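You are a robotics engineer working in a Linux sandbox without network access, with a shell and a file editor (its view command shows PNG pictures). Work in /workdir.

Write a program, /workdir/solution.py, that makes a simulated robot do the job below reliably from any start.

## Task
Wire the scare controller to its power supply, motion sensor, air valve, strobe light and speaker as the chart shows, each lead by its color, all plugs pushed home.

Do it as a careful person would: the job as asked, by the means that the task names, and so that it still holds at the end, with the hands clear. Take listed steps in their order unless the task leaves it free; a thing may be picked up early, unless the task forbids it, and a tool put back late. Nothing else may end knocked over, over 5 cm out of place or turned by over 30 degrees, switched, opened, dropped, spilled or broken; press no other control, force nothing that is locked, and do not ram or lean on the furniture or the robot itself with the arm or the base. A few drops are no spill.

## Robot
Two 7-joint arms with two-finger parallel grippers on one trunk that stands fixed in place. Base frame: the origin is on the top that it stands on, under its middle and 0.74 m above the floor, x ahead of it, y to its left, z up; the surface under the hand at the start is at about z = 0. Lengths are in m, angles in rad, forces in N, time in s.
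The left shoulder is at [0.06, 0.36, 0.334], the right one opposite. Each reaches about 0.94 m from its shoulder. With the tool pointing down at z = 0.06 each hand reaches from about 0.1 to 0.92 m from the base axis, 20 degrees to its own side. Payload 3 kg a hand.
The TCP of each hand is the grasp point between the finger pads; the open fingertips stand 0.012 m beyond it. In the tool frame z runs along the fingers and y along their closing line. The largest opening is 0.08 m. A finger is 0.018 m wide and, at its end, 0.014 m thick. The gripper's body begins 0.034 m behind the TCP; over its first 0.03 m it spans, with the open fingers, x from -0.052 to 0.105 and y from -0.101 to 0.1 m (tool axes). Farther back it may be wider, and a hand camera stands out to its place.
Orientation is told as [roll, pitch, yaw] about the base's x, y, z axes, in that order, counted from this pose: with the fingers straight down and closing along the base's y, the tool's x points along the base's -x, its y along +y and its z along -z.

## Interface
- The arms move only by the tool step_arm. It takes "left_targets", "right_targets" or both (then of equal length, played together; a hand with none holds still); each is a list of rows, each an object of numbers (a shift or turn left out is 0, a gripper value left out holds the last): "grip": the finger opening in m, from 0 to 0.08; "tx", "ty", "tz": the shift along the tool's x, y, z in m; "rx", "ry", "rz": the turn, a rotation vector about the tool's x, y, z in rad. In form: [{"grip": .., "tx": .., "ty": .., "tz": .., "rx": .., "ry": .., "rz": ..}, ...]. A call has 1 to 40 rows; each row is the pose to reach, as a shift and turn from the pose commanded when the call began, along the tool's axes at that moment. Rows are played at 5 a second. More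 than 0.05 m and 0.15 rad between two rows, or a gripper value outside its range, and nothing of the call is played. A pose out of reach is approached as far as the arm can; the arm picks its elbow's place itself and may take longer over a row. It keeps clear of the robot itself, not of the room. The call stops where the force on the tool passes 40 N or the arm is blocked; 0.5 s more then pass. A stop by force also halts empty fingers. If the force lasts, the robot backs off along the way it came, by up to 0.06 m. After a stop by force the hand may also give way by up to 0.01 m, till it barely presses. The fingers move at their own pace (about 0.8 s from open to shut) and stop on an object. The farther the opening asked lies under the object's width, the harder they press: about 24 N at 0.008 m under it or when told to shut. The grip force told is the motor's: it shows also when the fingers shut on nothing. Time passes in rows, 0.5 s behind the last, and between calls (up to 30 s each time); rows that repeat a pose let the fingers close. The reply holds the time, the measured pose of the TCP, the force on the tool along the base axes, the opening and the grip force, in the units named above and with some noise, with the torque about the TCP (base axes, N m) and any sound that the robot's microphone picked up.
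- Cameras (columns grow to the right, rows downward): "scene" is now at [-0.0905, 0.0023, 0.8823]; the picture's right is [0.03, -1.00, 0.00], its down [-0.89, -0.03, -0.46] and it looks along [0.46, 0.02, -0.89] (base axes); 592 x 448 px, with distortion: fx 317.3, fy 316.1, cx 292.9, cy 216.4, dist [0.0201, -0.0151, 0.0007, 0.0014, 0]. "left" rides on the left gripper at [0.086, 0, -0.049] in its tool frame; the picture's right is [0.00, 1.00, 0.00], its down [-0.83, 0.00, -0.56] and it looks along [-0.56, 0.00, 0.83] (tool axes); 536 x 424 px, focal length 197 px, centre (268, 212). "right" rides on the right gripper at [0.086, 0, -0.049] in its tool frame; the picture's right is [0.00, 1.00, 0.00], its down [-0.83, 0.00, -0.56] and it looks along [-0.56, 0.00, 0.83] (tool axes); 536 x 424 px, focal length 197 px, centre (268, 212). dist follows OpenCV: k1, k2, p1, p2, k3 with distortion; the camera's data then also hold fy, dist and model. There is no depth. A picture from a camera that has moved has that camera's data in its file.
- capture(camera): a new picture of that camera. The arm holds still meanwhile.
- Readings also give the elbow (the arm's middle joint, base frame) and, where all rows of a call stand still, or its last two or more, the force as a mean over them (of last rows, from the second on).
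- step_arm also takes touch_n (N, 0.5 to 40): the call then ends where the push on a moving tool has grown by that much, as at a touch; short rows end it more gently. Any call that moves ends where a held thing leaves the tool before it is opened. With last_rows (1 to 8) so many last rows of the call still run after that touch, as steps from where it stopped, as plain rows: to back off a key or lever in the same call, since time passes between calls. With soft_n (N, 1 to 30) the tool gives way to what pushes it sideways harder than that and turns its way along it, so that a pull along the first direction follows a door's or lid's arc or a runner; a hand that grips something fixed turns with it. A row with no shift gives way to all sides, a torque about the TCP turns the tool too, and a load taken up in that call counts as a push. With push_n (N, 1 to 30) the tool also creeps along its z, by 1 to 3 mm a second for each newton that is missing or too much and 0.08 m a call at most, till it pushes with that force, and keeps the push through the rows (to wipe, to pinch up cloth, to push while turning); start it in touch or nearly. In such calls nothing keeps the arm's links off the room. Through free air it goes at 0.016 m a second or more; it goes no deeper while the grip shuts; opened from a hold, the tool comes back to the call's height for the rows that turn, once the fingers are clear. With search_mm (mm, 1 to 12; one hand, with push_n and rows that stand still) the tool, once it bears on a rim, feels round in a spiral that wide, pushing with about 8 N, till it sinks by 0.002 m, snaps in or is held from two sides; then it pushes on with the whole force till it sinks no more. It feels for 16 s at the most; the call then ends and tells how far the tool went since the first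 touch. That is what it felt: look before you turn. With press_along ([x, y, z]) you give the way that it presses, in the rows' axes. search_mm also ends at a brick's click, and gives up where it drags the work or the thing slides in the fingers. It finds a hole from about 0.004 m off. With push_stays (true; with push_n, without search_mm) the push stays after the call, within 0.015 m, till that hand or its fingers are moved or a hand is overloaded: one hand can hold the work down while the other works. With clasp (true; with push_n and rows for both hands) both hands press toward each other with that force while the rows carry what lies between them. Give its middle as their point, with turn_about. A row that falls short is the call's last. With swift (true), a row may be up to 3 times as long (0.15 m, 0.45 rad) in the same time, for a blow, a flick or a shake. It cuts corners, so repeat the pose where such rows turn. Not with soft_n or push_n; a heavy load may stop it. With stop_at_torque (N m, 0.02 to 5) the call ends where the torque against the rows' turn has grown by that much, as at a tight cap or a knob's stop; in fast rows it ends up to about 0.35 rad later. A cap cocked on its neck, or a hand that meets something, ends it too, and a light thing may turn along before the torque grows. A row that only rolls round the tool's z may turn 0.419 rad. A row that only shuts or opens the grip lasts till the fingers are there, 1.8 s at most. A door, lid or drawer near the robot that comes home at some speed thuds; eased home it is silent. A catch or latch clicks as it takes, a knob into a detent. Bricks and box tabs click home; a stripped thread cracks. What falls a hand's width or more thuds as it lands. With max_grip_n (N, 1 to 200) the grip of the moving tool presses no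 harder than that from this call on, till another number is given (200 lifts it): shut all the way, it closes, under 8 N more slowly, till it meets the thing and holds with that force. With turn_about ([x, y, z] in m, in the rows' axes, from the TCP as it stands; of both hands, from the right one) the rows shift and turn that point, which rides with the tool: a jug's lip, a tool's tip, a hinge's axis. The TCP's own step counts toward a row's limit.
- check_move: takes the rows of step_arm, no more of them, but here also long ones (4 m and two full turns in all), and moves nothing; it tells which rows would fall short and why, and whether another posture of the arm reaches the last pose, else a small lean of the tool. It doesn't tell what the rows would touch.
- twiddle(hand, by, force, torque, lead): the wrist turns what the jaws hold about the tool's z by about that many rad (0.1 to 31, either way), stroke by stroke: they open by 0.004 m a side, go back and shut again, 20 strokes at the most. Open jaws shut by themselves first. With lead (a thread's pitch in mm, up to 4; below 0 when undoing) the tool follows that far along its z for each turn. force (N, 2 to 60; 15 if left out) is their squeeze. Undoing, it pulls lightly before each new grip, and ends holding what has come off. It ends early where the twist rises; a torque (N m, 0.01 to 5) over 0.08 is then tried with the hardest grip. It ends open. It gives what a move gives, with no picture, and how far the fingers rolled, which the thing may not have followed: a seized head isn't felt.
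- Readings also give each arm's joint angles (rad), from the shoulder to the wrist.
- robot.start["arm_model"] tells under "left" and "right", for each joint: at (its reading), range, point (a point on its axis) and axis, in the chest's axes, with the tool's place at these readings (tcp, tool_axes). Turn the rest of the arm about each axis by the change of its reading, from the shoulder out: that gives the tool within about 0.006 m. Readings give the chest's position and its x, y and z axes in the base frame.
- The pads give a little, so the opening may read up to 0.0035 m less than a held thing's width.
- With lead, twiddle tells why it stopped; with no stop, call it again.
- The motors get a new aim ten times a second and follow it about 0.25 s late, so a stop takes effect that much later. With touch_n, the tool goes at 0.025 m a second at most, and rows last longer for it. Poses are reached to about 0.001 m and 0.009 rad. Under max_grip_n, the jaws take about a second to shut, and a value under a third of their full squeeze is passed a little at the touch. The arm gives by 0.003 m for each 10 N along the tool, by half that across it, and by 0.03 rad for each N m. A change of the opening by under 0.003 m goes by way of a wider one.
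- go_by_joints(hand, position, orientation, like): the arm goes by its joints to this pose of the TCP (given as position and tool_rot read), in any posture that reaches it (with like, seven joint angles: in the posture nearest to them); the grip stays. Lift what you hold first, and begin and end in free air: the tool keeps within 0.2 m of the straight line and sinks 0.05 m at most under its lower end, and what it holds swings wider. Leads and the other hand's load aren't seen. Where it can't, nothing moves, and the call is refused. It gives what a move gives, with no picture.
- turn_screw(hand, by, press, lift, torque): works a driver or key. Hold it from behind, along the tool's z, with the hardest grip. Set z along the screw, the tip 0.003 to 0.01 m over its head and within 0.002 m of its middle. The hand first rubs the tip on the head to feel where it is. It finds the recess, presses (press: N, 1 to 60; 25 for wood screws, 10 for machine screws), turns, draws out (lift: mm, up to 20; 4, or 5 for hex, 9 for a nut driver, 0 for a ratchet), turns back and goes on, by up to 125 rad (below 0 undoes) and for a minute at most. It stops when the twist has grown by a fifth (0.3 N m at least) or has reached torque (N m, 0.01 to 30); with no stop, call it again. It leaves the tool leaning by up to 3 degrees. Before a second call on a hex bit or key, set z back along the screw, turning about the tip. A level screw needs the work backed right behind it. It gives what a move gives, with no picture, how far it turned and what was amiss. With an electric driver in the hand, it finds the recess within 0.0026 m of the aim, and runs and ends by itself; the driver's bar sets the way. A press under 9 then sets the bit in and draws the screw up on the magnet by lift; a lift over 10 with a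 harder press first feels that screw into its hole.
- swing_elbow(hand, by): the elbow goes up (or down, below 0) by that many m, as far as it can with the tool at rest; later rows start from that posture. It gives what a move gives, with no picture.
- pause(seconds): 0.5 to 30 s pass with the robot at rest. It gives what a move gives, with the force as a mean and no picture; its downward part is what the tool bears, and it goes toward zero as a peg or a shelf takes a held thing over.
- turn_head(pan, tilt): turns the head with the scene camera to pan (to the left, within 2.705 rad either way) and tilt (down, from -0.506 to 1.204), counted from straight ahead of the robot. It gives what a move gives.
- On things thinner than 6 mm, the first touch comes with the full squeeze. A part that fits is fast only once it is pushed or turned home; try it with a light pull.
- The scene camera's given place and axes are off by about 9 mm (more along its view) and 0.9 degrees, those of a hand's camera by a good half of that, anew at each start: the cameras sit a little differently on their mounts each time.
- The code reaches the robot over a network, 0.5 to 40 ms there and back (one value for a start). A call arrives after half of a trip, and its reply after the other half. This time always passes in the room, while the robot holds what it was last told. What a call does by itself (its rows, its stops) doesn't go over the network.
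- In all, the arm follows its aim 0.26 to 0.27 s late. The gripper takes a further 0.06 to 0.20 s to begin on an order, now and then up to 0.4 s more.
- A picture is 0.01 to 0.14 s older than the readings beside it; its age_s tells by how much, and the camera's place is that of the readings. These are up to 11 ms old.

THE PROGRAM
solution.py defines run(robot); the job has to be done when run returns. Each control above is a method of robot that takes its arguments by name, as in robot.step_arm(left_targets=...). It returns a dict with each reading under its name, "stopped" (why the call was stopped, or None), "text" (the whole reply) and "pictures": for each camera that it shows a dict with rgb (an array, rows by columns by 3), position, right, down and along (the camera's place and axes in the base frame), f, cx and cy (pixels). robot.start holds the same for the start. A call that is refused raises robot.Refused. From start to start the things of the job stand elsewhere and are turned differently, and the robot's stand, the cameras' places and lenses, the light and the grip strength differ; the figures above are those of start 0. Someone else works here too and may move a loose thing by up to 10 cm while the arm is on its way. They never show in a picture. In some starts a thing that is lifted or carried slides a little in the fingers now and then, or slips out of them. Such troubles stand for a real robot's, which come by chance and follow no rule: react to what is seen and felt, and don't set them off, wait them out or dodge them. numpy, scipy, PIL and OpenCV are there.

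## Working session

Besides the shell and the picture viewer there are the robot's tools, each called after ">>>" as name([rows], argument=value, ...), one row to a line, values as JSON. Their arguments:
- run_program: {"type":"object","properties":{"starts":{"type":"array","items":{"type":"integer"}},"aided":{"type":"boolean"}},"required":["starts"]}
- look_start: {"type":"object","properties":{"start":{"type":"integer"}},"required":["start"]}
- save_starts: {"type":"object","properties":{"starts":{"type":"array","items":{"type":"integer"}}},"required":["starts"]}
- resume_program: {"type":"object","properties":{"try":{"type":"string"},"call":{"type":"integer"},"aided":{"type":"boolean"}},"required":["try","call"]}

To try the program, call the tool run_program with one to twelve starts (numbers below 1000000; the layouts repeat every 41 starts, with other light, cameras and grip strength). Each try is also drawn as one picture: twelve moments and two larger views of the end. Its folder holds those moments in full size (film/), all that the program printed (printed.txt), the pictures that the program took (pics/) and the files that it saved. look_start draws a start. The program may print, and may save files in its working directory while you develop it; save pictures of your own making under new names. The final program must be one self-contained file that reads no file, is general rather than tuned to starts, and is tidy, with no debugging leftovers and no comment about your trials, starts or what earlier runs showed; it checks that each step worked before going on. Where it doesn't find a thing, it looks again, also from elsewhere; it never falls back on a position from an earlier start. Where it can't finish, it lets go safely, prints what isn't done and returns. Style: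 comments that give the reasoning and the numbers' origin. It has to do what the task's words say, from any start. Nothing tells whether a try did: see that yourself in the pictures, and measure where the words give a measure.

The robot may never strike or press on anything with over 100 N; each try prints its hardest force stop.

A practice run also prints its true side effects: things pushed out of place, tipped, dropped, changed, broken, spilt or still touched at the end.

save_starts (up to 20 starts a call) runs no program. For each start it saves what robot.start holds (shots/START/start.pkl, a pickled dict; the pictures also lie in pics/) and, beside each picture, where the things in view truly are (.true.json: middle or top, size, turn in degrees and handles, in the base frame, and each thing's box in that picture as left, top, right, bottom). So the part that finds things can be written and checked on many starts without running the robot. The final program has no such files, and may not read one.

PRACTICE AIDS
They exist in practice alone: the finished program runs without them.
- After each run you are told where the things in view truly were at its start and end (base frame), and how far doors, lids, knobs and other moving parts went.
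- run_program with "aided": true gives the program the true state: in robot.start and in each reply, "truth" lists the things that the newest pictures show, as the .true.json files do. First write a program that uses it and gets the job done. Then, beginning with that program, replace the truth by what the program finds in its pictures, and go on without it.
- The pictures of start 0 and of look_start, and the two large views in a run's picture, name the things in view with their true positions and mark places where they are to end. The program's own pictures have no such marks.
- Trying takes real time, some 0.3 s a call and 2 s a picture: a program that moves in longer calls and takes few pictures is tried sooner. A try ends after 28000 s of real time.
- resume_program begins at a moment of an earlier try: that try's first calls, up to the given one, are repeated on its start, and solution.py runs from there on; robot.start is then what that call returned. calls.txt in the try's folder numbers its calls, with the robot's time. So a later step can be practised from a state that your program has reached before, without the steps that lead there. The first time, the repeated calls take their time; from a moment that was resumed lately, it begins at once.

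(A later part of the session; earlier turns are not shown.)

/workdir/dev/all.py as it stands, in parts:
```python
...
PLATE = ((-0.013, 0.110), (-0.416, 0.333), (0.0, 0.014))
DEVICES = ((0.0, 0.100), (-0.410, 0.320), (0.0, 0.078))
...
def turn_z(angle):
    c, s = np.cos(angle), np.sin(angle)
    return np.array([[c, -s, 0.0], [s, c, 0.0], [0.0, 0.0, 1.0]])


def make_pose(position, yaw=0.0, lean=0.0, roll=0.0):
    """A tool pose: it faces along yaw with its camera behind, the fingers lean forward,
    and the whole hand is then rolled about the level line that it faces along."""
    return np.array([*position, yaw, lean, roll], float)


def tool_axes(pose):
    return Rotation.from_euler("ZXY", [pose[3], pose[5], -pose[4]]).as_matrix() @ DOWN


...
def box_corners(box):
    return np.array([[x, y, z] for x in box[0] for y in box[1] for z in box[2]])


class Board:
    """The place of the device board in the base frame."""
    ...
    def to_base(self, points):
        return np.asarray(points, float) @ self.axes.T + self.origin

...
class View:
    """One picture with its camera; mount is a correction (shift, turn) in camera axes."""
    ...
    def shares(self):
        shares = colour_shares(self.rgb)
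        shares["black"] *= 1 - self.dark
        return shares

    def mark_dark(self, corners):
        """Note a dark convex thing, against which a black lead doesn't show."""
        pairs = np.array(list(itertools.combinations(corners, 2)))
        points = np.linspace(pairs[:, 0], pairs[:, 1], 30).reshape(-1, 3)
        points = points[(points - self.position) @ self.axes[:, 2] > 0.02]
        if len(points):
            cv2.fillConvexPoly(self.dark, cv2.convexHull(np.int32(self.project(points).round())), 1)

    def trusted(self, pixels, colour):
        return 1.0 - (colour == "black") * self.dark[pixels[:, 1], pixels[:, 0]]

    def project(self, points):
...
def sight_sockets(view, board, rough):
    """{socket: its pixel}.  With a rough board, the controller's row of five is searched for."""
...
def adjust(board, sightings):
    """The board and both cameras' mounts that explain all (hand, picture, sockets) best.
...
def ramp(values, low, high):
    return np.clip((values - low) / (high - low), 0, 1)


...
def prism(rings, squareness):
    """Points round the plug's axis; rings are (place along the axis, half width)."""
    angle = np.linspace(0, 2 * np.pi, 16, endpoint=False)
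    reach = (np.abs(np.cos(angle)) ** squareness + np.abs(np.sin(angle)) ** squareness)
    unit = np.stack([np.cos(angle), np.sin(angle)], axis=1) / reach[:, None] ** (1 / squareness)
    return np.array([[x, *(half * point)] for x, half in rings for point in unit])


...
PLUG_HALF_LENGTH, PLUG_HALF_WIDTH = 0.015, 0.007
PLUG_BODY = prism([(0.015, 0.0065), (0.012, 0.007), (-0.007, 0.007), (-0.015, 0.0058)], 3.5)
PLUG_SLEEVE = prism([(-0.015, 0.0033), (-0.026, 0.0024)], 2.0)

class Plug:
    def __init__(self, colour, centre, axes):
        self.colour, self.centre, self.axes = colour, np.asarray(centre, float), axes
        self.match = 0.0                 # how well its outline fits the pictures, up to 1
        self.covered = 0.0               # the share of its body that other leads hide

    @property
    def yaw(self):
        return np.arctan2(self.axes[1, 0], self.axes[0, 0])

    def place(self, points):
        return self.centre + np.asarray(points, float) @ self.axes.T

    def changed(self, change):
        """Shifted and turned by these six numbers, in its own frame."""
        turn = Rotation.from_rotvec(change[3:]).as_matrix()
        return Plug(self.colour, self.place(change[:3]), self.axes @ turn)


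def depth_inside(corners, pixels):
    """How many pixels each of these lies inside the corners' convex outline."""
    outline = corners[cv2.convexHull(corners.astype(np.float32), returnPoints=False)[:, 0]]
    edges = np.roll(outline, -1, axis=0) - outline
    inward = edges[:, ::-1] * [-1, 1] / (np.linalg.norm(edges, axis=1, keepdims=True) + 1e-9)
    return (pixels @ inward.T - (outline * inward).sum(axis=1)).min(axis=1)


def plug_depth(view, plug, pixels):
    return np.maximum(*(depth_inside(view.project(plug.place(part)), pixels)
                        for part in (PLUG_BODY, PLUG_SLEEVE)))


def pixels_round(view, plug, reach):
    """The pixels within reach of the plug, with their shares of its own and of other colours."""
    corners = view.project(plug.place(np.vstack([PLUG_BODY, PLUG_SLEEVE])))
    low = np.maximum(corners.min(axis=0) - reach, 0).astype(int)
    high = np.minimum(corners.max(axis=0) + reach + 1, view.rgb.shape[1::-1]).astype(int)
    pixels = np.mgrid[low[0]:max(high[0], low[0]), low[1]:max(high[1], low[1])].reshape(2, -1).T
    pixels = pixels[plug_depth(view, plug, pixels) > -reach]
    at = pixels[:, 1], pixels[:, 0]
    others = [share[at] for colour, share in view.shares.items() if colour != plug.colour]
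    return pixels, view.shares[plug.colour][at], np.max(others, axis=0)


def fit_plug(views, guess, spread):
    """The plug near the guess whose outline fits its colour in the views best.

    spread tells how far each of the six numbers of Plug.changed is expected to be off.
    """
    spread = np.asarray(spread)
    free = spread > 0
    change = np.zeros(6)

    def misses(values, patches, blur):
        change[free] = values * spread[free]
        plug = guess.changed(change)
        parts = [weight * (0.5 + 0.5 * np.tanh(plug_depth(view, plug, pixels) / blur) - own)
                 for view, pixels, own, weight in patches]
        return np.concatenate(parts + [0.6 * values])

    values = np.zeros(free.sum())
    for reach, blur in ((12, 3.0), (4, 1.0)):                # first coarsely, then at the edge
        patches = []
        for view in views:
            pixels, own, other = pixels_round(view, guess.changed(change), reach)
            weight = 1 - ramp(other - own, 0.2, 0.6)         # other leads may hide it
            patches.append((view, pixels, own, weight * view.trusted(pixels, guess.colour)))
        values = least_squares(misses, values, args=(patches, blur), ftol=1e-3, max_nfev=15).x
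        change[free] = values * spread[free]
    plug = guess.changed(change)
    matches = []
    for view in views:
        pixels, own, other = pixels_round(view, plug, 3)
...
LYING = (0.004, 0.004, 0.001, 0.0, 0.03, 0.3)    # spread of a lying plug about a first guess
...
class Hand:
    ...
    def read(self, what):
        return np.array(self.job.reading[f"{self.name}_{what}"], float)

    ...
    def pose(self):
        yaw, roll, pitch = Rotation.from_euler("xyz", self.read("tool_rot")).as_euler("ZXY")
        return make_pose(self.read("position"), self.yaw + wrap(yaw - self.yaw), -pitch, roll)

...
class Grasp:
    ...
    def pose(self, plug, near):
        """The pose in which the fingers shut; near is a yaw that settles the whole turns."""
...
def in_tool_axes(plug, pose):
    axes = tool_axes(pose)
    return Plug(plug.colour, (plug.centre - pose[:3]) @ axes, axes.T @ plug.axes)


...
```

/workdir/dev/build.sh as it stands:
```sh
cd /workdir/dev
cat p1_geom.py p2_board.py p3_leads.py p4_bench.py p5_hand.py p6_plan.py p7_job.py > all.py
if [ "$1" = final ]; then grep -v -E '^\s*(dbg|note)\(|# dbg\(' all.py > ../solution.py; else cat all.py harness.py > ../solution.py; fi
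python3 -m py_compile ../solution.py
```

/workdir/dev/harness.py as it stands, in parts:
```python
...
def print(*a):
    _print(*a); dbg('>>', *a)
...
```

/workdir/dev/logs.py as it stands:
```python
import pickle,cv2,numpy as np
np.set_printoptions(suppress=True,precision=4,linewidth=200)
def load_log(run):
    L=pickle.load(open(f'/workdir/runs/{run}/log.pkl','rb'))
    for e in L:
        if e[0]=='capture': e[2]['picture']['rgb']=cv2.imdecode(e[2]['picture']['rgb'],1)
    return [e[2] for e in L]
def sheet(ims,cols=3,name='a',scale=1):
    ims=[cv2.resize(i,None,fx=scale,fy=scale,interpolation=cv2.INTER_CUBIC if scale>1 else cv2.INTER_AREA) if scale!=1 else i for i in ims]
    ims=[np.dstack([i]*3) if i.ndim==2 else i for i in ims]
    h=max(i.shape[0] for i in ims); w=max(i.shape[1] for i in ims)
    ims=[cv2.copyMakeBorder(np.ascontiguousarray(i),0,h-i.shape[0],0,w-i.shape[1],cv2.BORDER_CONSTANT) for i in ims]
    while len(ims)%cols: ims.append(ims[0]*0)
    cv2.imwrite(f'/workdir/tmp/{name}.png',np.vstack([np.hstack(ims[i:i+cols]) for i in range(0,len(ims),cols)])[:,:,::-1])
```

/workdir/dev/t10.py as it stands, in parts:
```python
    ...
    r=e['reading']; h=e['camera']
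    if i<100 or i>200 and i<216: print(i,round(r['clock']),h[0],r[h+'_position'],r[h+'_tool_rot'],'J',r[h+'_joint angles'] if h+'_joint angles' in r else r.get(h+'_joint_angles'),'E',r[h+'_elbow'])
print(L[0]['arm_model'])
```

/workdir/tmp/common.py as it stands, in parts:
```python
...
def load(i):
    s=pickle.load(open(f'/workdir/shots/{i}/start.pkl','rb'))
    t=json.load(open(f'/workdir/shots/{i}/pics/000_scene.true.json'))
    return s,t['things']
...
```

```bash
cd /workdir/dev; cat > t11.py <<'E'
from logs import *
import re
dbg=print
exec(open('all.py').read())
L=load_log('010_start0')
b=Board(0.4511,0.0452,-0.0007)
S=[]
for i in range(2,12):
    v=View(L[i]['picture']); S.append((L[i]['camera'],L[i]['picture'],sight_sockets(View(L[i]['picture'],np.array([-1,1.4,4,0,-3,-2.5] if L[i]['camera']=='left' else [-7,3.6,3.6,0,3,-2.5])/1000),b,False)))
b,M,miss=adjust(b,S); print(b.origin,b.yaw,M,miss)
pickle.dump(((*b.origin[:2],b.yaw),M),open('../tmp/cal10.pkl','wb'))
ims=[]
for i,c in ((15,'blue'),(43,'yellow'),(93,'red'),(19,'blue'),(47,'yellow'),(71,'black')):
    v=View(L[i]['picture'],M[L[i]['camera']])
    t=min([t for t in L[i]['truth'] if t['name']==c+' plug'],key=lambda t:np.linalg.norm(v.position-t['centre']))
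    print(t)
    u=v.project(t['centre']).round().astype(int)
    im=v.rgb[u[1]-35:u[1]+35,u[0]-50:u[0]+50]
    ims.append(np.uint8(np.clip((im/255.)**0.7*300,0,255)))
sheet(ims,3,'a',6)
E
python3 t11.py
```

```text
[0.4511 0.0451 0.    ] -0.0006484198530883313 {'left': array([-0.0006,  0.0016,  0.0041,  0.0002, -0.0035, -0.0026]), 'right': array([-0.0073,  0.0037,  0.0036,  0.    ,  0.0034, -0.0028])} 0.18236744575204966
{'name': 'blue plug', 'centre': [0.402, -0.343, 0.007], 'size': [0.014, 0.014, 0.05], 'yaw': 6.0, 'tilt': 90, 'foot_top_z': [0.0, 0.014]}
{'name': 'yellow plug', 'centre': [0.368, 0.284, 0.007], 'size': [0.014, 0.014, 0.054], 'yaw': 176.0, 'tilt': 90, 'foot_top_z': [0.0, 0.015]}
{'name': 'red plug', 'centre': [0.286, -0.339, 0.007], 'size': [0.014, 0.014, 0.05], 'yaw': -7.0, 'tilt': 90, 'foot_top_z': [0.0, 0.015]}
{'name': 'blue plug', 'centre': [0.243, -0.25, 0.007], 'size': [0.014, 0.014, 0.05], 'yaw': 164.0, 'tilt': 90, 'foot_top_z': [0.0, 0.015]}
{'name': 'yellow plug', 'centre': [0.322, 0.278, 0.007], 'size': [0.014, 0.014, 0.054], 'yaw': -2.0, 'tilt': 90, 'foot_top_z': [0.0, 0.015]}
{'name': 'black plug', 'centre': [0.343, -0.294, 0.007], 'size': [0.014, 0.014, 0.05], 'yaw': 55.0, 'tilt': 90, 'foot_top_z': [0.0, 0.015]}
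```

View /workdir/tmp/a.png

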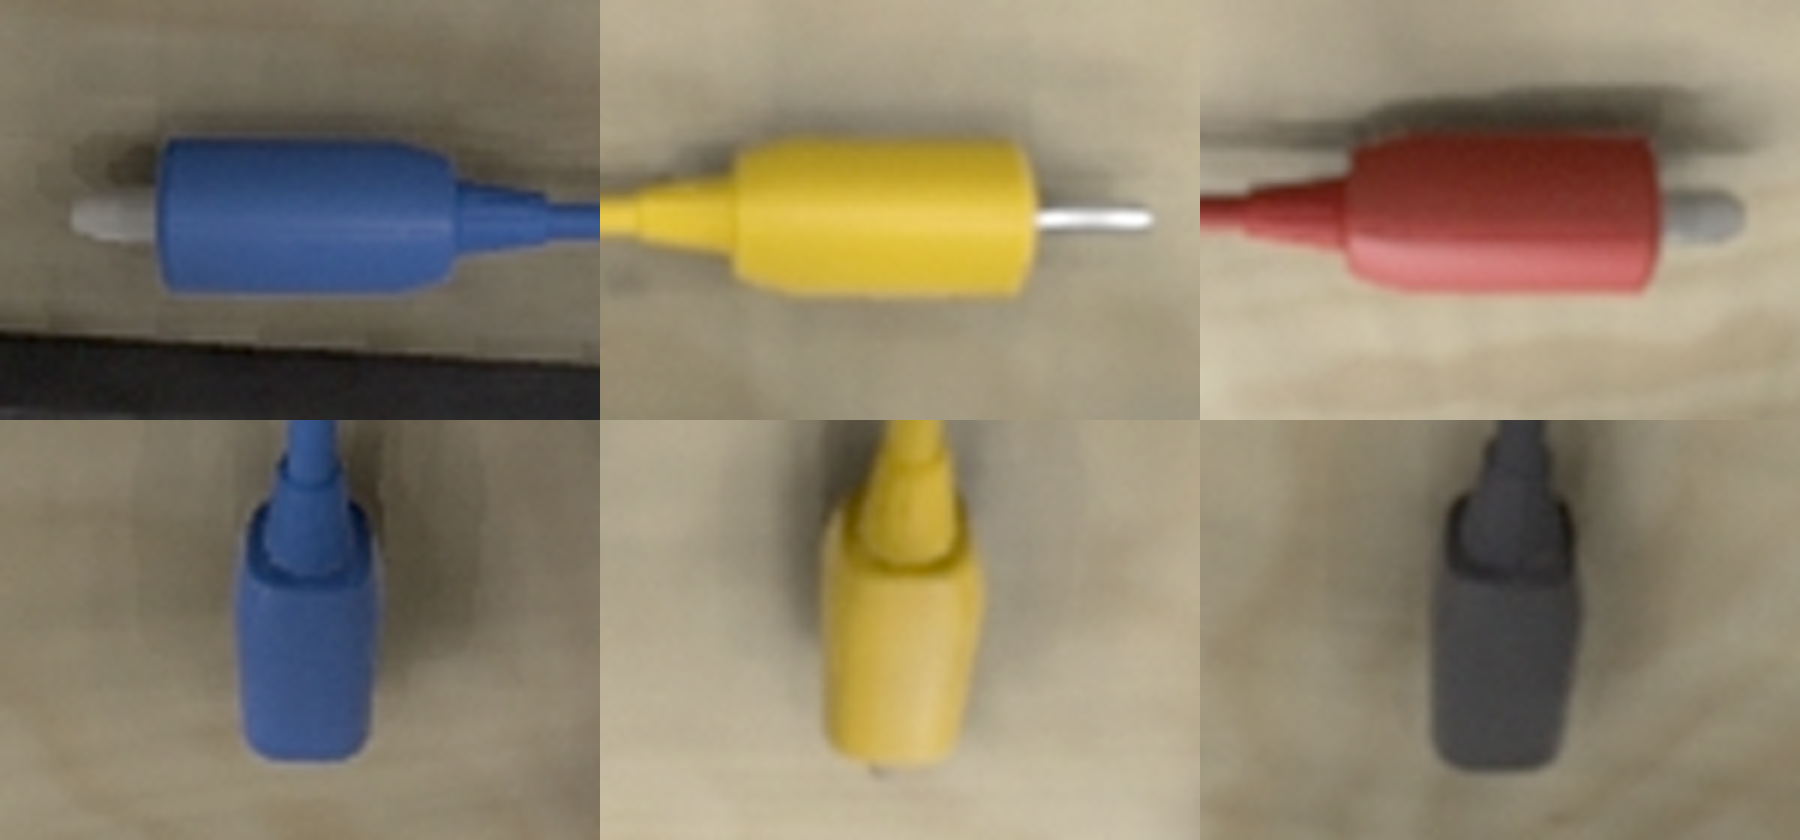

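```bash
cd /workdir/dev; cat > t12.py <<'E'
# shape fit on flat lying plugs
from logs import *
import re
dbg=print
exec(open('all.py').read())
L=load_log('010_start0')
b,M=pickle.load(open('../tmp/cal10.pkl','rb')); b=Board(*b)
cases=[('blue',(14,15),-84),('blue',(18,19),-106),('blue',(28,29),-36),('yellow',(42,43),86),('yellow',(46,47),88),('yellow',(52,53),-86),('yellow',(58,59),35),('red',(92,93),-97),('red',(96,97),-97),('green',(102,103),-98),('green',(112,113),-1)]
TAIL=prism([(-0.021,0.0042),(-0.045,0.008)],2.0)
data=[]
for c,ii,yaw in cases:
    vs=[View(L[i]['picture'],M[L[i]['camera']]) for i in ii]
    tcp=np.array(L[ii[1]]['reading'][L[ii[1]]['camera']+'_position'])
    t=min([t for t in L[ii[1]]['truth'] if t['name']==c+' plug'],key=lambda t:np.linalg.norm(tcp-t['centre']))
    g=Plug(c,t['centre'],turn_z(np.radians(yaw))).changed([-0.002*(c in('yellow','green')),0,0,0,0,0])
    P=[]
    for v in vs:
        px,own,oth=pixels_round(v,g,6)
        w=(1-ramp(oth-own,0.2,0.6))*~((depth_inside(v.project(g.place(TAIL)),px)>-1.5))
        P.append((v,px,own,w))
    print(c,ii,t['centre'],t['tilt'],t['yaw'],L[ii[0]]['camera'])
    data.append((g,P,L[ii[0]]['camera']))
def shape(s):
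    fw,w,tx,rw,sq,s0,s1,hl=s
    return prism([(hl,fw),(hl-0.002,w),(tx,w),(-hl,rw)],sq),prism([(-hl,s0),(-0.026,s1)],2.0)
s0=np.array([0.0065,0.007,-0.007,0.0058,3.5,0.0033,0.0024,0.015]); sc=np.array([1e-3]*4+[1]+[1e-3]*3)
def res(x):
    parts=shape(s0+x[:8]*sc); out=[]
    for k,(g,P,cam) in enumerate(data):
        y=x[8+4*k:12+4*k]; p=g.changed([y[0]*1e-3,y[1]*1e-3,0,0,0,y[2]*0.02])
        for v,px,own,w in P:
            d=np.maximum(*(depth_inside(v.project(p.place(q)),px) for q in parts))+y[3]
            out.append(w*(0.5+0.5*np.tanh(d/0.8)-own))
    return np.concatenate(out+[0.3*x[:8]])
r=least_squares(res,np.zeros(8+4*len(data)),diff_step=None,max_nfev=12)
print(s0+r.x[:8]*sc, (s0+r.x[:8]*sc)*1000); print(r.x[8:].reshape(-1,4)); print(r.cost)
E
time python3 t12.py
```

```text
blue (14, 15) [0.402, -0.343, 0.007] 90 6.0 left
blue (18, 19) [0.243, -0.25, 0.007] 90 164.0 left
blue (28, 29) [0.272, -0.231, 0.007] 90 -126.0 left
yellow (42, 43) [0.368, 0.284, 0.007] 90 176.0 right
yellow (46, 47) [0.322, 0.278, 0.007] 90 -2.0 right
yellow (52, 53) [0.339, -0.171, 0.007] 90 -176.0 left
yellow (58, 59) [0.332, 0.262, 0.007] 90 125.0 right
red (92, 93) [0.286, -0.339, 0.007] 90 -7.0 right
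red (96, 97) [0.273, -0.31, 0.007] 90 -7.0 right
green (102, 103) [0.186, -0.211, 0.007] 90 172.0 left
green (112, 113) [0.329, -0.325, 0.007] 90 -91.0 left
[ 0.0062  0.0067 -0.008   0.0053  4.054   0.0042  0.0017  0.0146] [   6.2234    6.6644   -8.0345    5.286  4053.9642    4.1838    1.6957   14.6184]
[[-0.097   0.7918 -0.7869  0.76  ]
 [-0.0444  0.1867 -1.3371  0.7222]
 [ 0.3845  0.0575 -1.287   0.9714]
 [-0.5527 -0.2925  0.0634  0.3911]
 [-0.6593 -0.7897  0.5073  0.2308]
 [-0.6838  0.3653 -0.3704  0.9872]
 [ 0.0631 -0.1031 -0.7504  0.4749]
 [-0.471  -0.2517  0.655   0.3289]
 [-0.7743 -0.0124  0.3754  0.3168]
 [ 0.0869  0.6698 -0.2858  0.7259]
 [ 0.0002 -0.0404 -1.1328  0.788 ]]
109.64781116372026
real	0m7.287s
user	0m9.494s
sys	0m0.356s
```

```bash
cd /workdir/dev; sed -i 's/fw,w,tx,rw,sq,s0,s1,hl=s/fw,w,tx,rw,sq,s0,s1,hl=s; w=0.007; hl=0.015/' t12.py; python3 t12.py | tail -13
```

```text
[ 0.0064  0.007  -0.0079  0.0055  3.7371  0.0043  0.0021  0.015 ] [   6.4338    7.       -7.9348    5.471  3737.0871    4.2997    2.057    15.    ]
[[-0.1987  0.8015 -0.839   0.3472]
 [-0.0792  0.1884 -1.3465  0.2558]
 [ 0.3435  0.0568 -1.2944  0.4987]
 [-0.65   -0.2941  0.1147 -0.0019]
 [-0.7192 -0.7877  0.4817 -0.2585]
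 [-0.7309  0.365  -0.3797  0.5206]
 [ 0.0186 -0.1093 -0.7382 -0.0052]
 [-0.6062 -0.269   0.6678 -0.1017]
 [-0.8696 -0.0251  0.488  -0.1074]
 [ 0.0405  0.6706 -0.2578  0.259 ]
 [-0.0398 -0.0386 -1.1342  0.3178]]
113.72271505144005
```

```bash
cd /workdir/dev; python3 - <<'E'
s=open('p3_leads.py').read()
a=s.index("PLUG_BODY = prism"); b=s.index("class Plug:")
s=s[:a]+'''PLUG_BODY = prism([(0.015, 0.0064), (0.013, 0.007), (-0.008, 0.007), (-0.015, 0.0055)], 3.8)
PLUG_SLEEVE = prism([(-0.015, 0.0042), (-0.026, 0.0022)], 2.0)
CABLE_ROOM = prism([(-0.022, 0.0035), (-0.045, 0.008)], 2.0)     # wherever its cable may bend to


'''+s[b:]
a=s.index("def pixels_round")
s=s[:a]+'''def pixels_round(view, plug, reach):
    """The pixels within reach of the plug, with their shares of its own and of other colours."""
    corners = view.project(plug.place(np.vstack([PLUG_BODY, PLUG_SLEEVE])))
    low = np.maximum(corners.min(axis=0) - reach, 0).astype(int)
    high = np.minimum(corners.max(axis=0) + reach + 1, view.rgb.shape[1::-1]).astype(int)
    pixels = np.mgrid[low[0]:max(high[0], low[0]), low[1]:max(high[1], low[1])].reshape(2, -1).T
    pixels = pixels[plug_depth(view, plug, pixels) > -reach]
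    # The cable has the plug's colour, and would draw the outline along itself.
    pixels = pixels[depth_inside(view.project(plug.place(CABLE_ROOM)), pixels) < -1.0]
    at = pixels[:, 1], pixels[:, 0]
    others = [share[at] for colour, share in view.shares.items() if colour != plug.colour]
    return pixels, view.shares[plug.colour][at], np.max(others, axis=0)


def fit_plug(views, guess, spread):
    """The plug near the guess whose outline fits its colour in the views best.

    spread tells how far each of the six numbers of Plug.changed is expected to be off.  A
    seventh number is fitted along: blur makes a colour spill over its edge by some 0.4 pixel.
    """
    spread = np.r_[spread, 0.4]
    free = spread > 0
    change = np.zeros(7)

    def misses(values, patches, blur):
        change[free] = values * spread[free]
        plug, spill = guess.changed(change[:6]), 0.15 + change[6]
        parts = [weight * (np.tanh((plug_depth(view, plug, pixels) + spill) / blur) / 2 + 0.5 - own)
                 for view, pixels, own, weight in patches]
        return np.concatenate(parts + [1.2 * values])

    values = np.zeros(free.sum())
    for reach, blur in ((12, 3.0), (5, 1.4), (3, 0.9)):      # first coarsely, then at the edge
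        patches = []
        for view in views:
            pixels, own, other = pixels_round(view, guess.changed(change[:6]), reach)
            weight = 1 - ramp(other - own, 0.2, 0.6)         # other leads may hide it
            patches.append((view, pixels, own, weight * view.trusted(pixels, guess.colour)))
        values = least_squares(misses, values, args=(patches, blur), ftol=1e-3, max_nfev=12).x
        change[free] = values * spread[free]
    plug = guess.changed(change[:6])
    matches = []
    for view in views:
        pixels, own, other = pixels_round(view, plug, 3)
        inside = plug_depth(view, plug, pixels) > 0
        weight = view.trusted(pixels, plug.colour) * (other - own < 0.4)
        matches.append((weight * own * inside).sum() / ((weight * np.maximum(own, inside)).sum() + 9))
        core = depth_inside(view.project(plug.place(PLUG_BODY)), pixels) > 1.5
        plug.covered = max(plug.covered, (core & (other - own > 0.5)).sum() / (core.sum() + 1))
    plug.match = min(matches)
    return plug
'''
open('p3_leads.py','w').write(s)
E
bash build.sh
cat > t13.py <<'E'
# replay aim / held fits against truth
from logs import *
import re,sys
dbg=print
exec(open('all.py').read())
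RUN='010_start0'
L=load_log(RUN)
b,M=pickle.load(open('../tmp/cal10.pkl','rb')); b=Board(*b)
txt=open(f'../runs/{RUN}/log.txt').read().split('\n')
def view(i):
    e=L[i]; h=e['camera']; r=e['reading']; v=View(e['picture'],M[h])
    for box in (PLATE,DEVICES): v.mark_dark(b.to_base(box_corners(box)))
    yaw,roll,pitch=Rotation.from_euler('xyz',r[h+'_tool_rot']).as_euler('ZXY'); pose=make_pose(r[h+'_position'],yaw,-pitch,roll); inner=r[h+'_gripper_width']/2
    for side in (1,-1):
        pad = ((-0.0095, 0.0095), (side * (inner - 0.001), side * (inner + 0.015)), (-0.012, 0.0125))
        v.mark_dark(pose[:3] + box_corners(pad) @ tool_axes(pose).T)
    return v,pose
def truth(i,c,near):
    return min([t for t in L[i]['truth'] if t['name']==c+' plug'],key=lambda t:np.linalg.norm(near-t['centre']))
def err(p,t):
    c=p.place([0.002*(p.colour in('yellow','green')),0,0])
    return '%-22s pitch %5.1f true %3d roll %4.0f m%.2f'%(((c-t['centre'])@p.axes*1000).round(1),np.degrees(np.arcsin(p.axes[2,0])),90-t['tilt'],np.degrees(np.arcsin(p.axes[2,1])),p.match)
if __name__=='__main__':
  for k,l in enumerate(txt):
    if l.startswith('option'):
        w=l.split(); m=re.search(r'\[(.*?)\] (\S+)',l); opts=globals().setdefault('opts',{}); opts[w[1],w[2]]=(np.array(m.group(1).split(),float),float(m.group(2)))
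    if l.startswith('== step'): w=l.split(); c,kind=w[3],w[5]; cen,yaw=opts[c,w[4]]; first=True
    if l.startswith('aim'):
        i=int(re.search(r'picture (\d+)',txt[k-1]).group(1))
        if l.startswith('aim 1'):
            vs=[view(i)[0]]; p=fit_plug(vs,Plug(c,cen,turn_z(np.radians(yaw))),LYING); e1=err(p,truth(i,c,cen))
        else:
            vs.append(view(i)[0]); p=Plug(c,[*p.centre[:2],0.0075],turn_z(p.yaw)); p=fit_plug(vs,p,(0.003,0.003,0.002,0.2,0.1,0.1)); print(i,c,kind,L[i]['camera'],'|',e1[:22],'|',err(p,truth(i,c,cen)))
E
time python3 t13.py
```

```text
15 blue along left | [-0.1  0.2  0.9]       | [-0.2  1.  -0.3]       pitch  -1.0 true   0 roll    1 m0.92
19 blue across left | [-0.7  0.3  0.7]       | [-0.2  0.2  0.1]       pitch  -0.4 true   0 roll   -0 m0.91
25 blue along left | [ 0.4 -2.3 -3.5]       | [ 0.3 -0.6 -0.1]       pitch   1.7 true  -2 roll   13 m0.90
29 blue across left | [-0.4 -0.1  0.8]       | [-0.3  0.2  0.7]       pitch  -0.4 true   0 roll    5 m0.91
35 blue across left | [ 2.1  0.5 -2.7]       | [ 1.1  0.2 -0.5]       pitch  -5.4 true   4 roll   21 m0.89
43 yellow along right | [-1.   0.1  0.2]       | [-0.8 -0.   0.3]       pitch   0.3 true   0 roll  -14 m0.90
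47 yellow across right | [-0.8 -0.8 -0.1]       | [-0.6 -0.8 -0.2]       pitch  -0.3 true   0 roll   -1 m0.78
53 yellow across left | [-0.8  0.5  0.4]       | [-0.4  0.4 -0.3]       pitch  -0.2 true   0 roll    2 m0.87
59 yellow across right | [-0.2 -0.1  0.2]       | [-0.1 -0.   0.1]       pitch   0.1 true   0 roll    6 m0.91
65 yellow across right | [ 2.5  0.5 -3.3]       | [ 1.8  0.4 -1.3]       pitch  -9.2 true  11 roll   11 m0.91
71 black across right | [ 0.4  0.1 -0.5]       | [-0.  -0.1  0.3]       pitch   0.2 true   0 roll   -2 m0.89
79 black across right | [ 4.9  0.8 -3.7]       | [ 6.1  1.5 -1.9]       pitch  -8.4 true   7 roll   -8 m0.76
83 black along right | [ 0.7 -2.  -2.8]       | [ 0.3 -0.7 -0.5]       pitch  -1.7 true   0 roll   24 m0.80
93 red along right | [-0.6 -0.3 -0. ]       | [-0.6 -0.3  0. ]       pitch   0.1 true   0 roll   -0 m0.92
97 red along right | [-0.7 -0.2  0. ]       | [-0.7 -0.6 -0.5]       pitch   0.8 true   0 roll   -1 m0.92
103 green across left | [-0.6  0.9  0.5]       | [-0.2  0.6  0.3]       pitch  -0.0 true   0 roll   -0 m0.91
109 green across right | [-1.3  0.2  1.2]       | [-0.3  0.2 -0. ]       pitch  -1.9 true   0 roll   -4 m0.88
113 green across left | [-0.6  0.1  0.5]       | [-0.6  0.1  0.6]       pitch   0.2 true   0 roll    6 m0.93
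121 green reversed left | [-1.1 -0.7 -0.6]       | [-1.4 -0.5 -1.1]       pitch   8.7 true   0 roll    1 m0.84
125 green reversed left | [-2.6 -0.2 -1.1]       | [-1.9  0.1 -1.4]       pitch  -8.6 true  10 roll   -1 m0.88
129 green reversed left | [-1.3 -0.1 -0.5]       | [-1.6 -0.  -1. ]       pitch   5.3 true   0 roll    4 m0.86
135 green reversed left | [-1.5 -0.3 -0.2]       | [-1.6 -0.2 -0.9]       pitch  -2.5 true   5 roll    1 m0.89
143 green across right | [-0.  -0.2  0.1]       | [-0.  -0.2  0.5]       pitch  -0.8 true   0 roll    1 m0.92
148 green along left | [0.3 0.  0.3]          | [ 0.1 -0.2  0.1]       pitch  -0.8 true   0 roll    5 m0.94
154 green along left | [ 0.4  0.4 -0.4]       | [ 0.4 -0.4 -1. ]       pitch  -1.1 true   0 roll   14 m0.94
158 green reversed right | [-2.3  0.4 -2.3]       | [-1.8  0.5 -2.2]       pitch  -7.4 true  12 roll   -2 m0.85
162 green reversed right | [-3.   0.2 -1.1]       | [-2.7  0.3 -2. ]       pitch -10.6 true  10 roll   -2 m0.85
166 green reversed right | [-1.2  0.9 -0.6]       | [-1.8  1.  -1.3]       pitch   3.9 true   0 roll    2 m0.87
170 green across left | [ 0.5  0.1 -1.7]       | [-0.3 -0.2 -0.2]       pitch  -7.0 true  10 roll    0 m0.93
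178 blue across left | [ 0.5  0.1 -0.7]       | [ 0.6 -0.2 -0.4]       pitch  -3.0 true   3 roll   23 m0.90
184 blue across left | [-0.2  0.1 -1. ]       | [-0.5  0.1 -0. ]       pitch  -3.4 true   3 roll   22 m0.91
192 blue along left | [ 1.1 -0.   0.1]       | [ 0.9 -0.4 -0. ]       pitch  -2.2 true   1 roll   21 m0.92
196 blue along left | [ 0.3  0.  -1. ]       | [ 0.1  0.4 -0.3]       pitch  -2.4 true   3 roll  -27 m0.88
200 blue along left | [ 0.3  0.2 -0.9]       | [ 0.3 -0.8 -1.1]       pitch  -2.6 true   2 roll   25 m0.92
204 blue across left | [0.6 0.4 0.2]          | [0.6 0.6 0.3]          pitch  -0.8 true   0 roll   28 m0.92
210 yellow reversed left | [-1.4 -0.2 -0.1]       | [-1.9 -0.2 -0.9]       pitch   3.0 true   0 roll    1 m0.76
214 yellow across left | [ 0.4 -0.2 -2. ]       | [-0.2  0.1 -0.1]       pitch  -8.7 true   9 roll   23 m0.90
220 yellow reversed left | [-2.1  0.2 -1.5]       | [-1.8  0.3 -1.2]       pitch  -2.5 true   5 roll    1 m0.69
224 yellow reversed left | [-0.9 -0.2 -0.7]       | [-1.5 -0.1 -1.9]       pitch   0.7 true   2 roll   -1 m0.79
228 yellow across right | [-0.4 -0.3 -0.9]       | [-0.9 -0.1  0.3]       pitch  -1.2 true   3 roll    8 m0.90
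240 blue along left | [ 0.3 -0.5  1. ]       | [ 0.  -1.5 -0.9]       pitch  -1.4 true   0 roll   -5 m0.91
244 blue across right | [ 1.5 -0.8 -1.8]       | [ 1.6 -0.7 -0.8]       pitch  -5.0 true   6 roll    2 m0.91
250 red across right | [ 0.3 -0.5  0.3]       | [ 0.2 -0.3  0.7]       pitch  -0.8 true   0 roll    1 m0.90
258 red across left | [-0.1  0.8  0.2]       | [0.2 0.5 0. ]          pitch   0.6 true   0 roll    0 m0.91
264 red along left | [-2.  -5.6 -8.9]       | [ 0.8 -1.  -0.7]       pitch -36.4 true  39 roll   -9 m0.92
real	0m8.296s
user	0m14.245s
sys	0m0.375s
```

```bash
cd /workdir/dev; cat > t14.py <<'E'
from t13 import *
rng=np.random.default_rng(0)
ims=[]
for k,l in enumerate(txt):
    if l.startswith('== step'): c=l.split()[3]
    if l.startswith('held'):
        i=int(re.search(r'picture (\d+)',txt[k-1]).group(1)); v,pose=view(i); t=truth(i,c,pose[:3]); A=tool_axes(pose)
        pit=np.radians(90-t['tilt']); ax=turn_z(pose[3])@Rotation.from_euler('y',pit).as_matrix()
        T=Plug(c,t['centre'],ax).changed([-0.002*(c in('yellow','green')),0,0,0,0,0]); loc=in_tool_axes(T,pose); loc.centre[1]=0
        T=Plug(c,pose[:3]+A@loc.centre,ax)
        out=[]
        for d in ([0,0,0,0,0,0],[0.002,0,-0.003,0,0.15,0],[-0.002,0,0.002,0,-0.15,0]):
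            p=fit_plug([v],T.changed(d),(0.003,0.0005,0.003,0.2,0.15,0.02))
            tip=(p.place([0.021,0,0])-T.place([0.021,0,0]))@T.axes*1000
            out.append('x%5.1f z%5.1f p%5.1f m%.2f'%(tip[0],tip[2],np.degrees(np.arcsin(p.axes[2,0]))+90-t['tilt'],p.match))
        print(i,c[:3],L[i]['camera'][0],(loc.centre*1000).round(1),t['tilt'],' | '.join(out))
        if i in (20,48,54,72,104,144,245,251):
            sh=v.shares[c]; im=np.dstack([sh*255]*3).astype(np.uint8); 
            im=cv2.resize(im[235:335,228:308],None,fx=4,fy=4,interpolation=cv2.INTER_NEAREST)
            for part in (PLUG_BODY,PLUG_SLEEVE):
                q=(v.project(T.place(part))-[228,235]+0.5)*4; cv2.polylines(im,[cv2.convexHull(np.int32(q))],True,(255,0,0),1)
            ims.append(im)
sheet(ims,4)
E
time python3 t14.py
```

```text
20 blu l [-1.7  0.   9.8] 58 x -4.2 z  1.4 p -1.9 m0.87 | x  1.2 z -1.2 p-11.1 m0.51 | x -5.2 z  1.7 p -1.8 m0.87
21 blu l [-1.   0.   9.8] 61 x -3.7 z  1.7 p -2.4 m0.87 | x -2.7 z  1.3 p -2.3 m0.86 | x -4.6 z  2.0 p -2.4 m0.88
30 blu l [-2.1  0.  12.6] 58 x -2.6 z  1.2 p -2.1 m0.88 | x -0.8 z  0.2 p -5.2 m0.86 | x -3.6 z  1.6 p -1.8 m0.88
31 blu l [ 4.  0. 18.] 4 x -2.4 z -1.1 p -3.1 m0.92 | x -2.2 z -1.1 p -3.6 m0.92 | x -2.8 z -1.2 p -2.4 m0.92
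36 blu l [-3.1  0.  12.9] 54 x -2.3 z  0.4 p -6.5 m0.76 | x  1.9 z -0.3 p -6.6 m0.74 | x -4.9 z  1.1 p -4.9 m0.83
37 blu l [ 3.1  0.  17.6] 3 x -1.9 z -1.8 p -2.7 m0.92 | x -1.7 z -1.8 p -2.3 m0.92 | x -2.3 z -1.9 p -2.8 m0.92
48 yel r [1.6 0.  7.1] 59 x -1.8 z -0.7 p -3.5 m0.92 | x -1.0 z -1.0 p -3.5 m0.91 | x -2.7 z -0.4 p -3.5 m0.92
49 yel r [2.2 0.  6.9] 59 x -1.3 z -0.9 p -3.4 m0.91 | x -0.4 z -1.2 p -3.3 m0.91 | x -2.2 z -0.5 p -3.4 m0.91
54 yel l [-1.1  0.   8.8] 58 x -2.0 z -1.3 p -5.5 m0.88 | x  2.2 z -2.8 p -9.3 m0.82 | x -3.2 z -0.7 p -4.0 m0.89
55 yel l [-1.   0.   8.3] 63 x -2.2 z -0.4 p -3.0 m0.91 | x -1.1 z -0.8 p -2.9 m0.90 | x -3.1 z -0.0 p -3.0 m0.92
60 yel r [-0.1  0.   7.9] 58 x -1.2 z -1.1 p -4.3 m0.91 | x -0.2 z -1.6 p -5.0 m0.90 | x -2.5 z -1.0 p -5.8 m0.91
61 yel r [-0.2  0.   8.2] 59 x -1.9 z -0.3 p -3.5 m0.92 | x -1.0 z -0.7 p -3.5 m0.91 | x -2.9 z -0.0 p -3.7 m0.92
66 yel r [3.4 0.  4.4] 48 x -1.1 z -2.8 p -5.8 m0.56 | x  2.1 z -3.7 p -5.9 m0.50 | x -1.3 z -2.4 p -5.1 m0.53
67 yel r [3.7 0.  4.6] 46 x -1.8 z -2.3 p -4.7 m0.29 | x  1.8 z -6.1 p -8.6 m0.00 | x -1.4 z -1.8 p -4.1 m0.44
72 bla r [2.  0.  7.4] 59 x  0.5 z  1.2 p  0.6 m0.97 | x  2.4 z -5.0 p -9.2 m0.96 | x -1.3 z  6.1 p  8.1 m0.97
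73 bla r [2.4 0.  8.2] 59 x  0.7 z  1.3 p -0.3 m0.96 | x  2.6 z -4.6 p-10.1 m0.95 | x -1.0 z  6.4 p  7.4 m0.97
104 gre l [-1.5  0.  11.5] 58 x -1.8 z  0.3 p -5.6 m0.89 | x -0.4 z -0.2 p -6.2 m0.88 | x -2.9 z  0.7 p -5.2 m0.89
105 gre l [-1.6  0.  11.5] 59 x -2.0 z -0.9 p -8.7 m0.89 | x -0.8 z -1.3 p -8.8 m0.88 | x -3.2 z -0.4 p -8.3 m0.90
114 gre l [ 1.1  0.  10.3] 58 x -2.5 z -0.4 p -7.0 m0.90 | x -1.3 z -0.8 p -7.3 m0.88 | x -3.5 z  0.1 p -6.2 m0.91
115 gre l [ 5.8  0.  14.6] 10 x -2.1 z -0.8 p -1.9 m0.93 | x -1.8 z -0.7 p -2.1 m0.93 | x -2.6 z -1.0 p -1.6 m0.93
144 gre r [-0.7  0.  14.1] 63 x -0.1 z  0.2 p -2.2 m0.92 | x  1.0 z -0.3 p -2.0 m0.93 | x -1.2 z  0.6 p -2.5 m0.92
171 gre l [-1.1  0.   9.6] 49 x -0.0 z -0.3 p -1.2 m0.80 | x  1.8 z -6.1 p -8.6 m0.00 | x -2.4 z -0.3 p -3.0 m0.62
172 gre l [-1.2  0.   9.5] 49 x  0.0 z -0.5 p -2.8 m0.70 | x  1.8 z -6.1 p -8.6 m0.00 | x -2.5 z -0.3 p -3.1 m0.67
179 blu l [-1.   0.  11.5] 55 x -5.2 z  1.3 p -4.9 m0.83 | x  1.7 z -0.2 p -7.3 m0.73 | x -7.4 z  1.9 p -3.9 m0.84
180 blu l [ 3.7  0.  14.6] 6 x -3.0 z -1.6 p -1.3 m0.92 | x -2.8 z -1.6 p -1.3 m0.92 | x -3.4 z -1.7 p -0.9 m0.92
185 blu l [-4.5  0.  10.1] 56 x -0.0 z  1.1 p  0.9 m0.81 | x  1.8 z -6.1 p -8.6 m0.64 | x -2.6 z  0.3 p -7.6 m0.67
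186 blu l [ 1.8  0.  14.8] 3 x -3.5 z -3.9 p  0.9 m0.92 | x -3.4 z -3.9 p  1.5 m0.92 | x -3.8 z -3.9 p  0.0 m0.93
205 blu l [-3.5  0.   9.5] 58 x -5.0 z  0.5 p -8.3 m0.78 | x -0.5 z -0.6 p -9.4 m0.69 | x -7.6 z  1.2 p -7.7 m0.82
206 blu l [-3.3  0.   8.5] 61 x -7.6 z  0.7 p -7.0 m0.85 | x -6.3 z  0.2 p -7.3 m0.84 | x -8.7 z  1.1 p -7.0 m0.86
215 yel l [-3.2  0.   6.4] 54 x -0.4 z -3.3 p -7.1 m0.52 | x  2.2 z -3.5 p -5.3 m0.74 | x -4.1 z -2.8 p -7.5 m0.42
216 yel l [-2.6  0.   6.8] 54 x -1.0 z -2.3 p -6.7 m0.63 | x  1.8 z -6.1 p -8.6 m0.42 | x -5.0 z -2.2 p -8.9 m0.00
229 yel r [2.  0.  9.8] 56 x -1.5 z -0.8 p -4.8 m0.90 | x -0.3 z -1.4 p -5.6 m0.89 | x -2.4 z -0.5 p -4.6 m0.90
230 yel r [1.8 0.  8.9] 56 x -1.2 z -0.9 p -2.3 m0.90 | x -0.2 z -1.4 p -3.2 m0.90 | x -1.9 z -0.6 p -2.2 m0.90
245 blu r [-2.   0.   8.7] 53 x -0.5 z -1.1 p -6.8 m0.80 | x -2.2 z -0.9 p -5.8 m0.84 | x -3.8 z -0.5 p -6.6 m0.81
246 blu r [-1.2  0.   7.2] 61 x -4.3 z  0.1 p -4.3 m0.90 | x -3.3 z -0.3 p -4.3 m0.89 | x -5.5 z  0.3 p -5.3 m0.90
251 red r [1.5 0.  8.1] 58 x -1.6 z  1.3 p -0.3 m0.92 | x -0.7 z  0.9 p -0.2 m0.92 | x -2.4 z  1.5 p -0.4 m0.93
252 red r [1.4 0.  8.6] 61 x -1.7 z  1.4 p -1.1 m0.92 | x -0.7 z  1.1 p -1.0 m0.92 | x -2.4 z  1.7 p -1.2 m0.93
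259 red l [-0.9  0.  12.4] 58 x -1.4 z -0.3 p -5.1 m0.91 | x  0.5 z -1.4 p -8.0 m0.90 | x -2.4 z  0.1 p -4.6 m0.92
260 red l [ 2.1  0.  15.2] 28 x -2.3 z  1.0 p  3.1 m0.00 | x -3.2 z  1.0 p  3.2 m0.00 | x -2.2 z  5.1 p  8.6 m0.00
real	0m7.060s
user	0m12.481s
sys	0m0.157s
```

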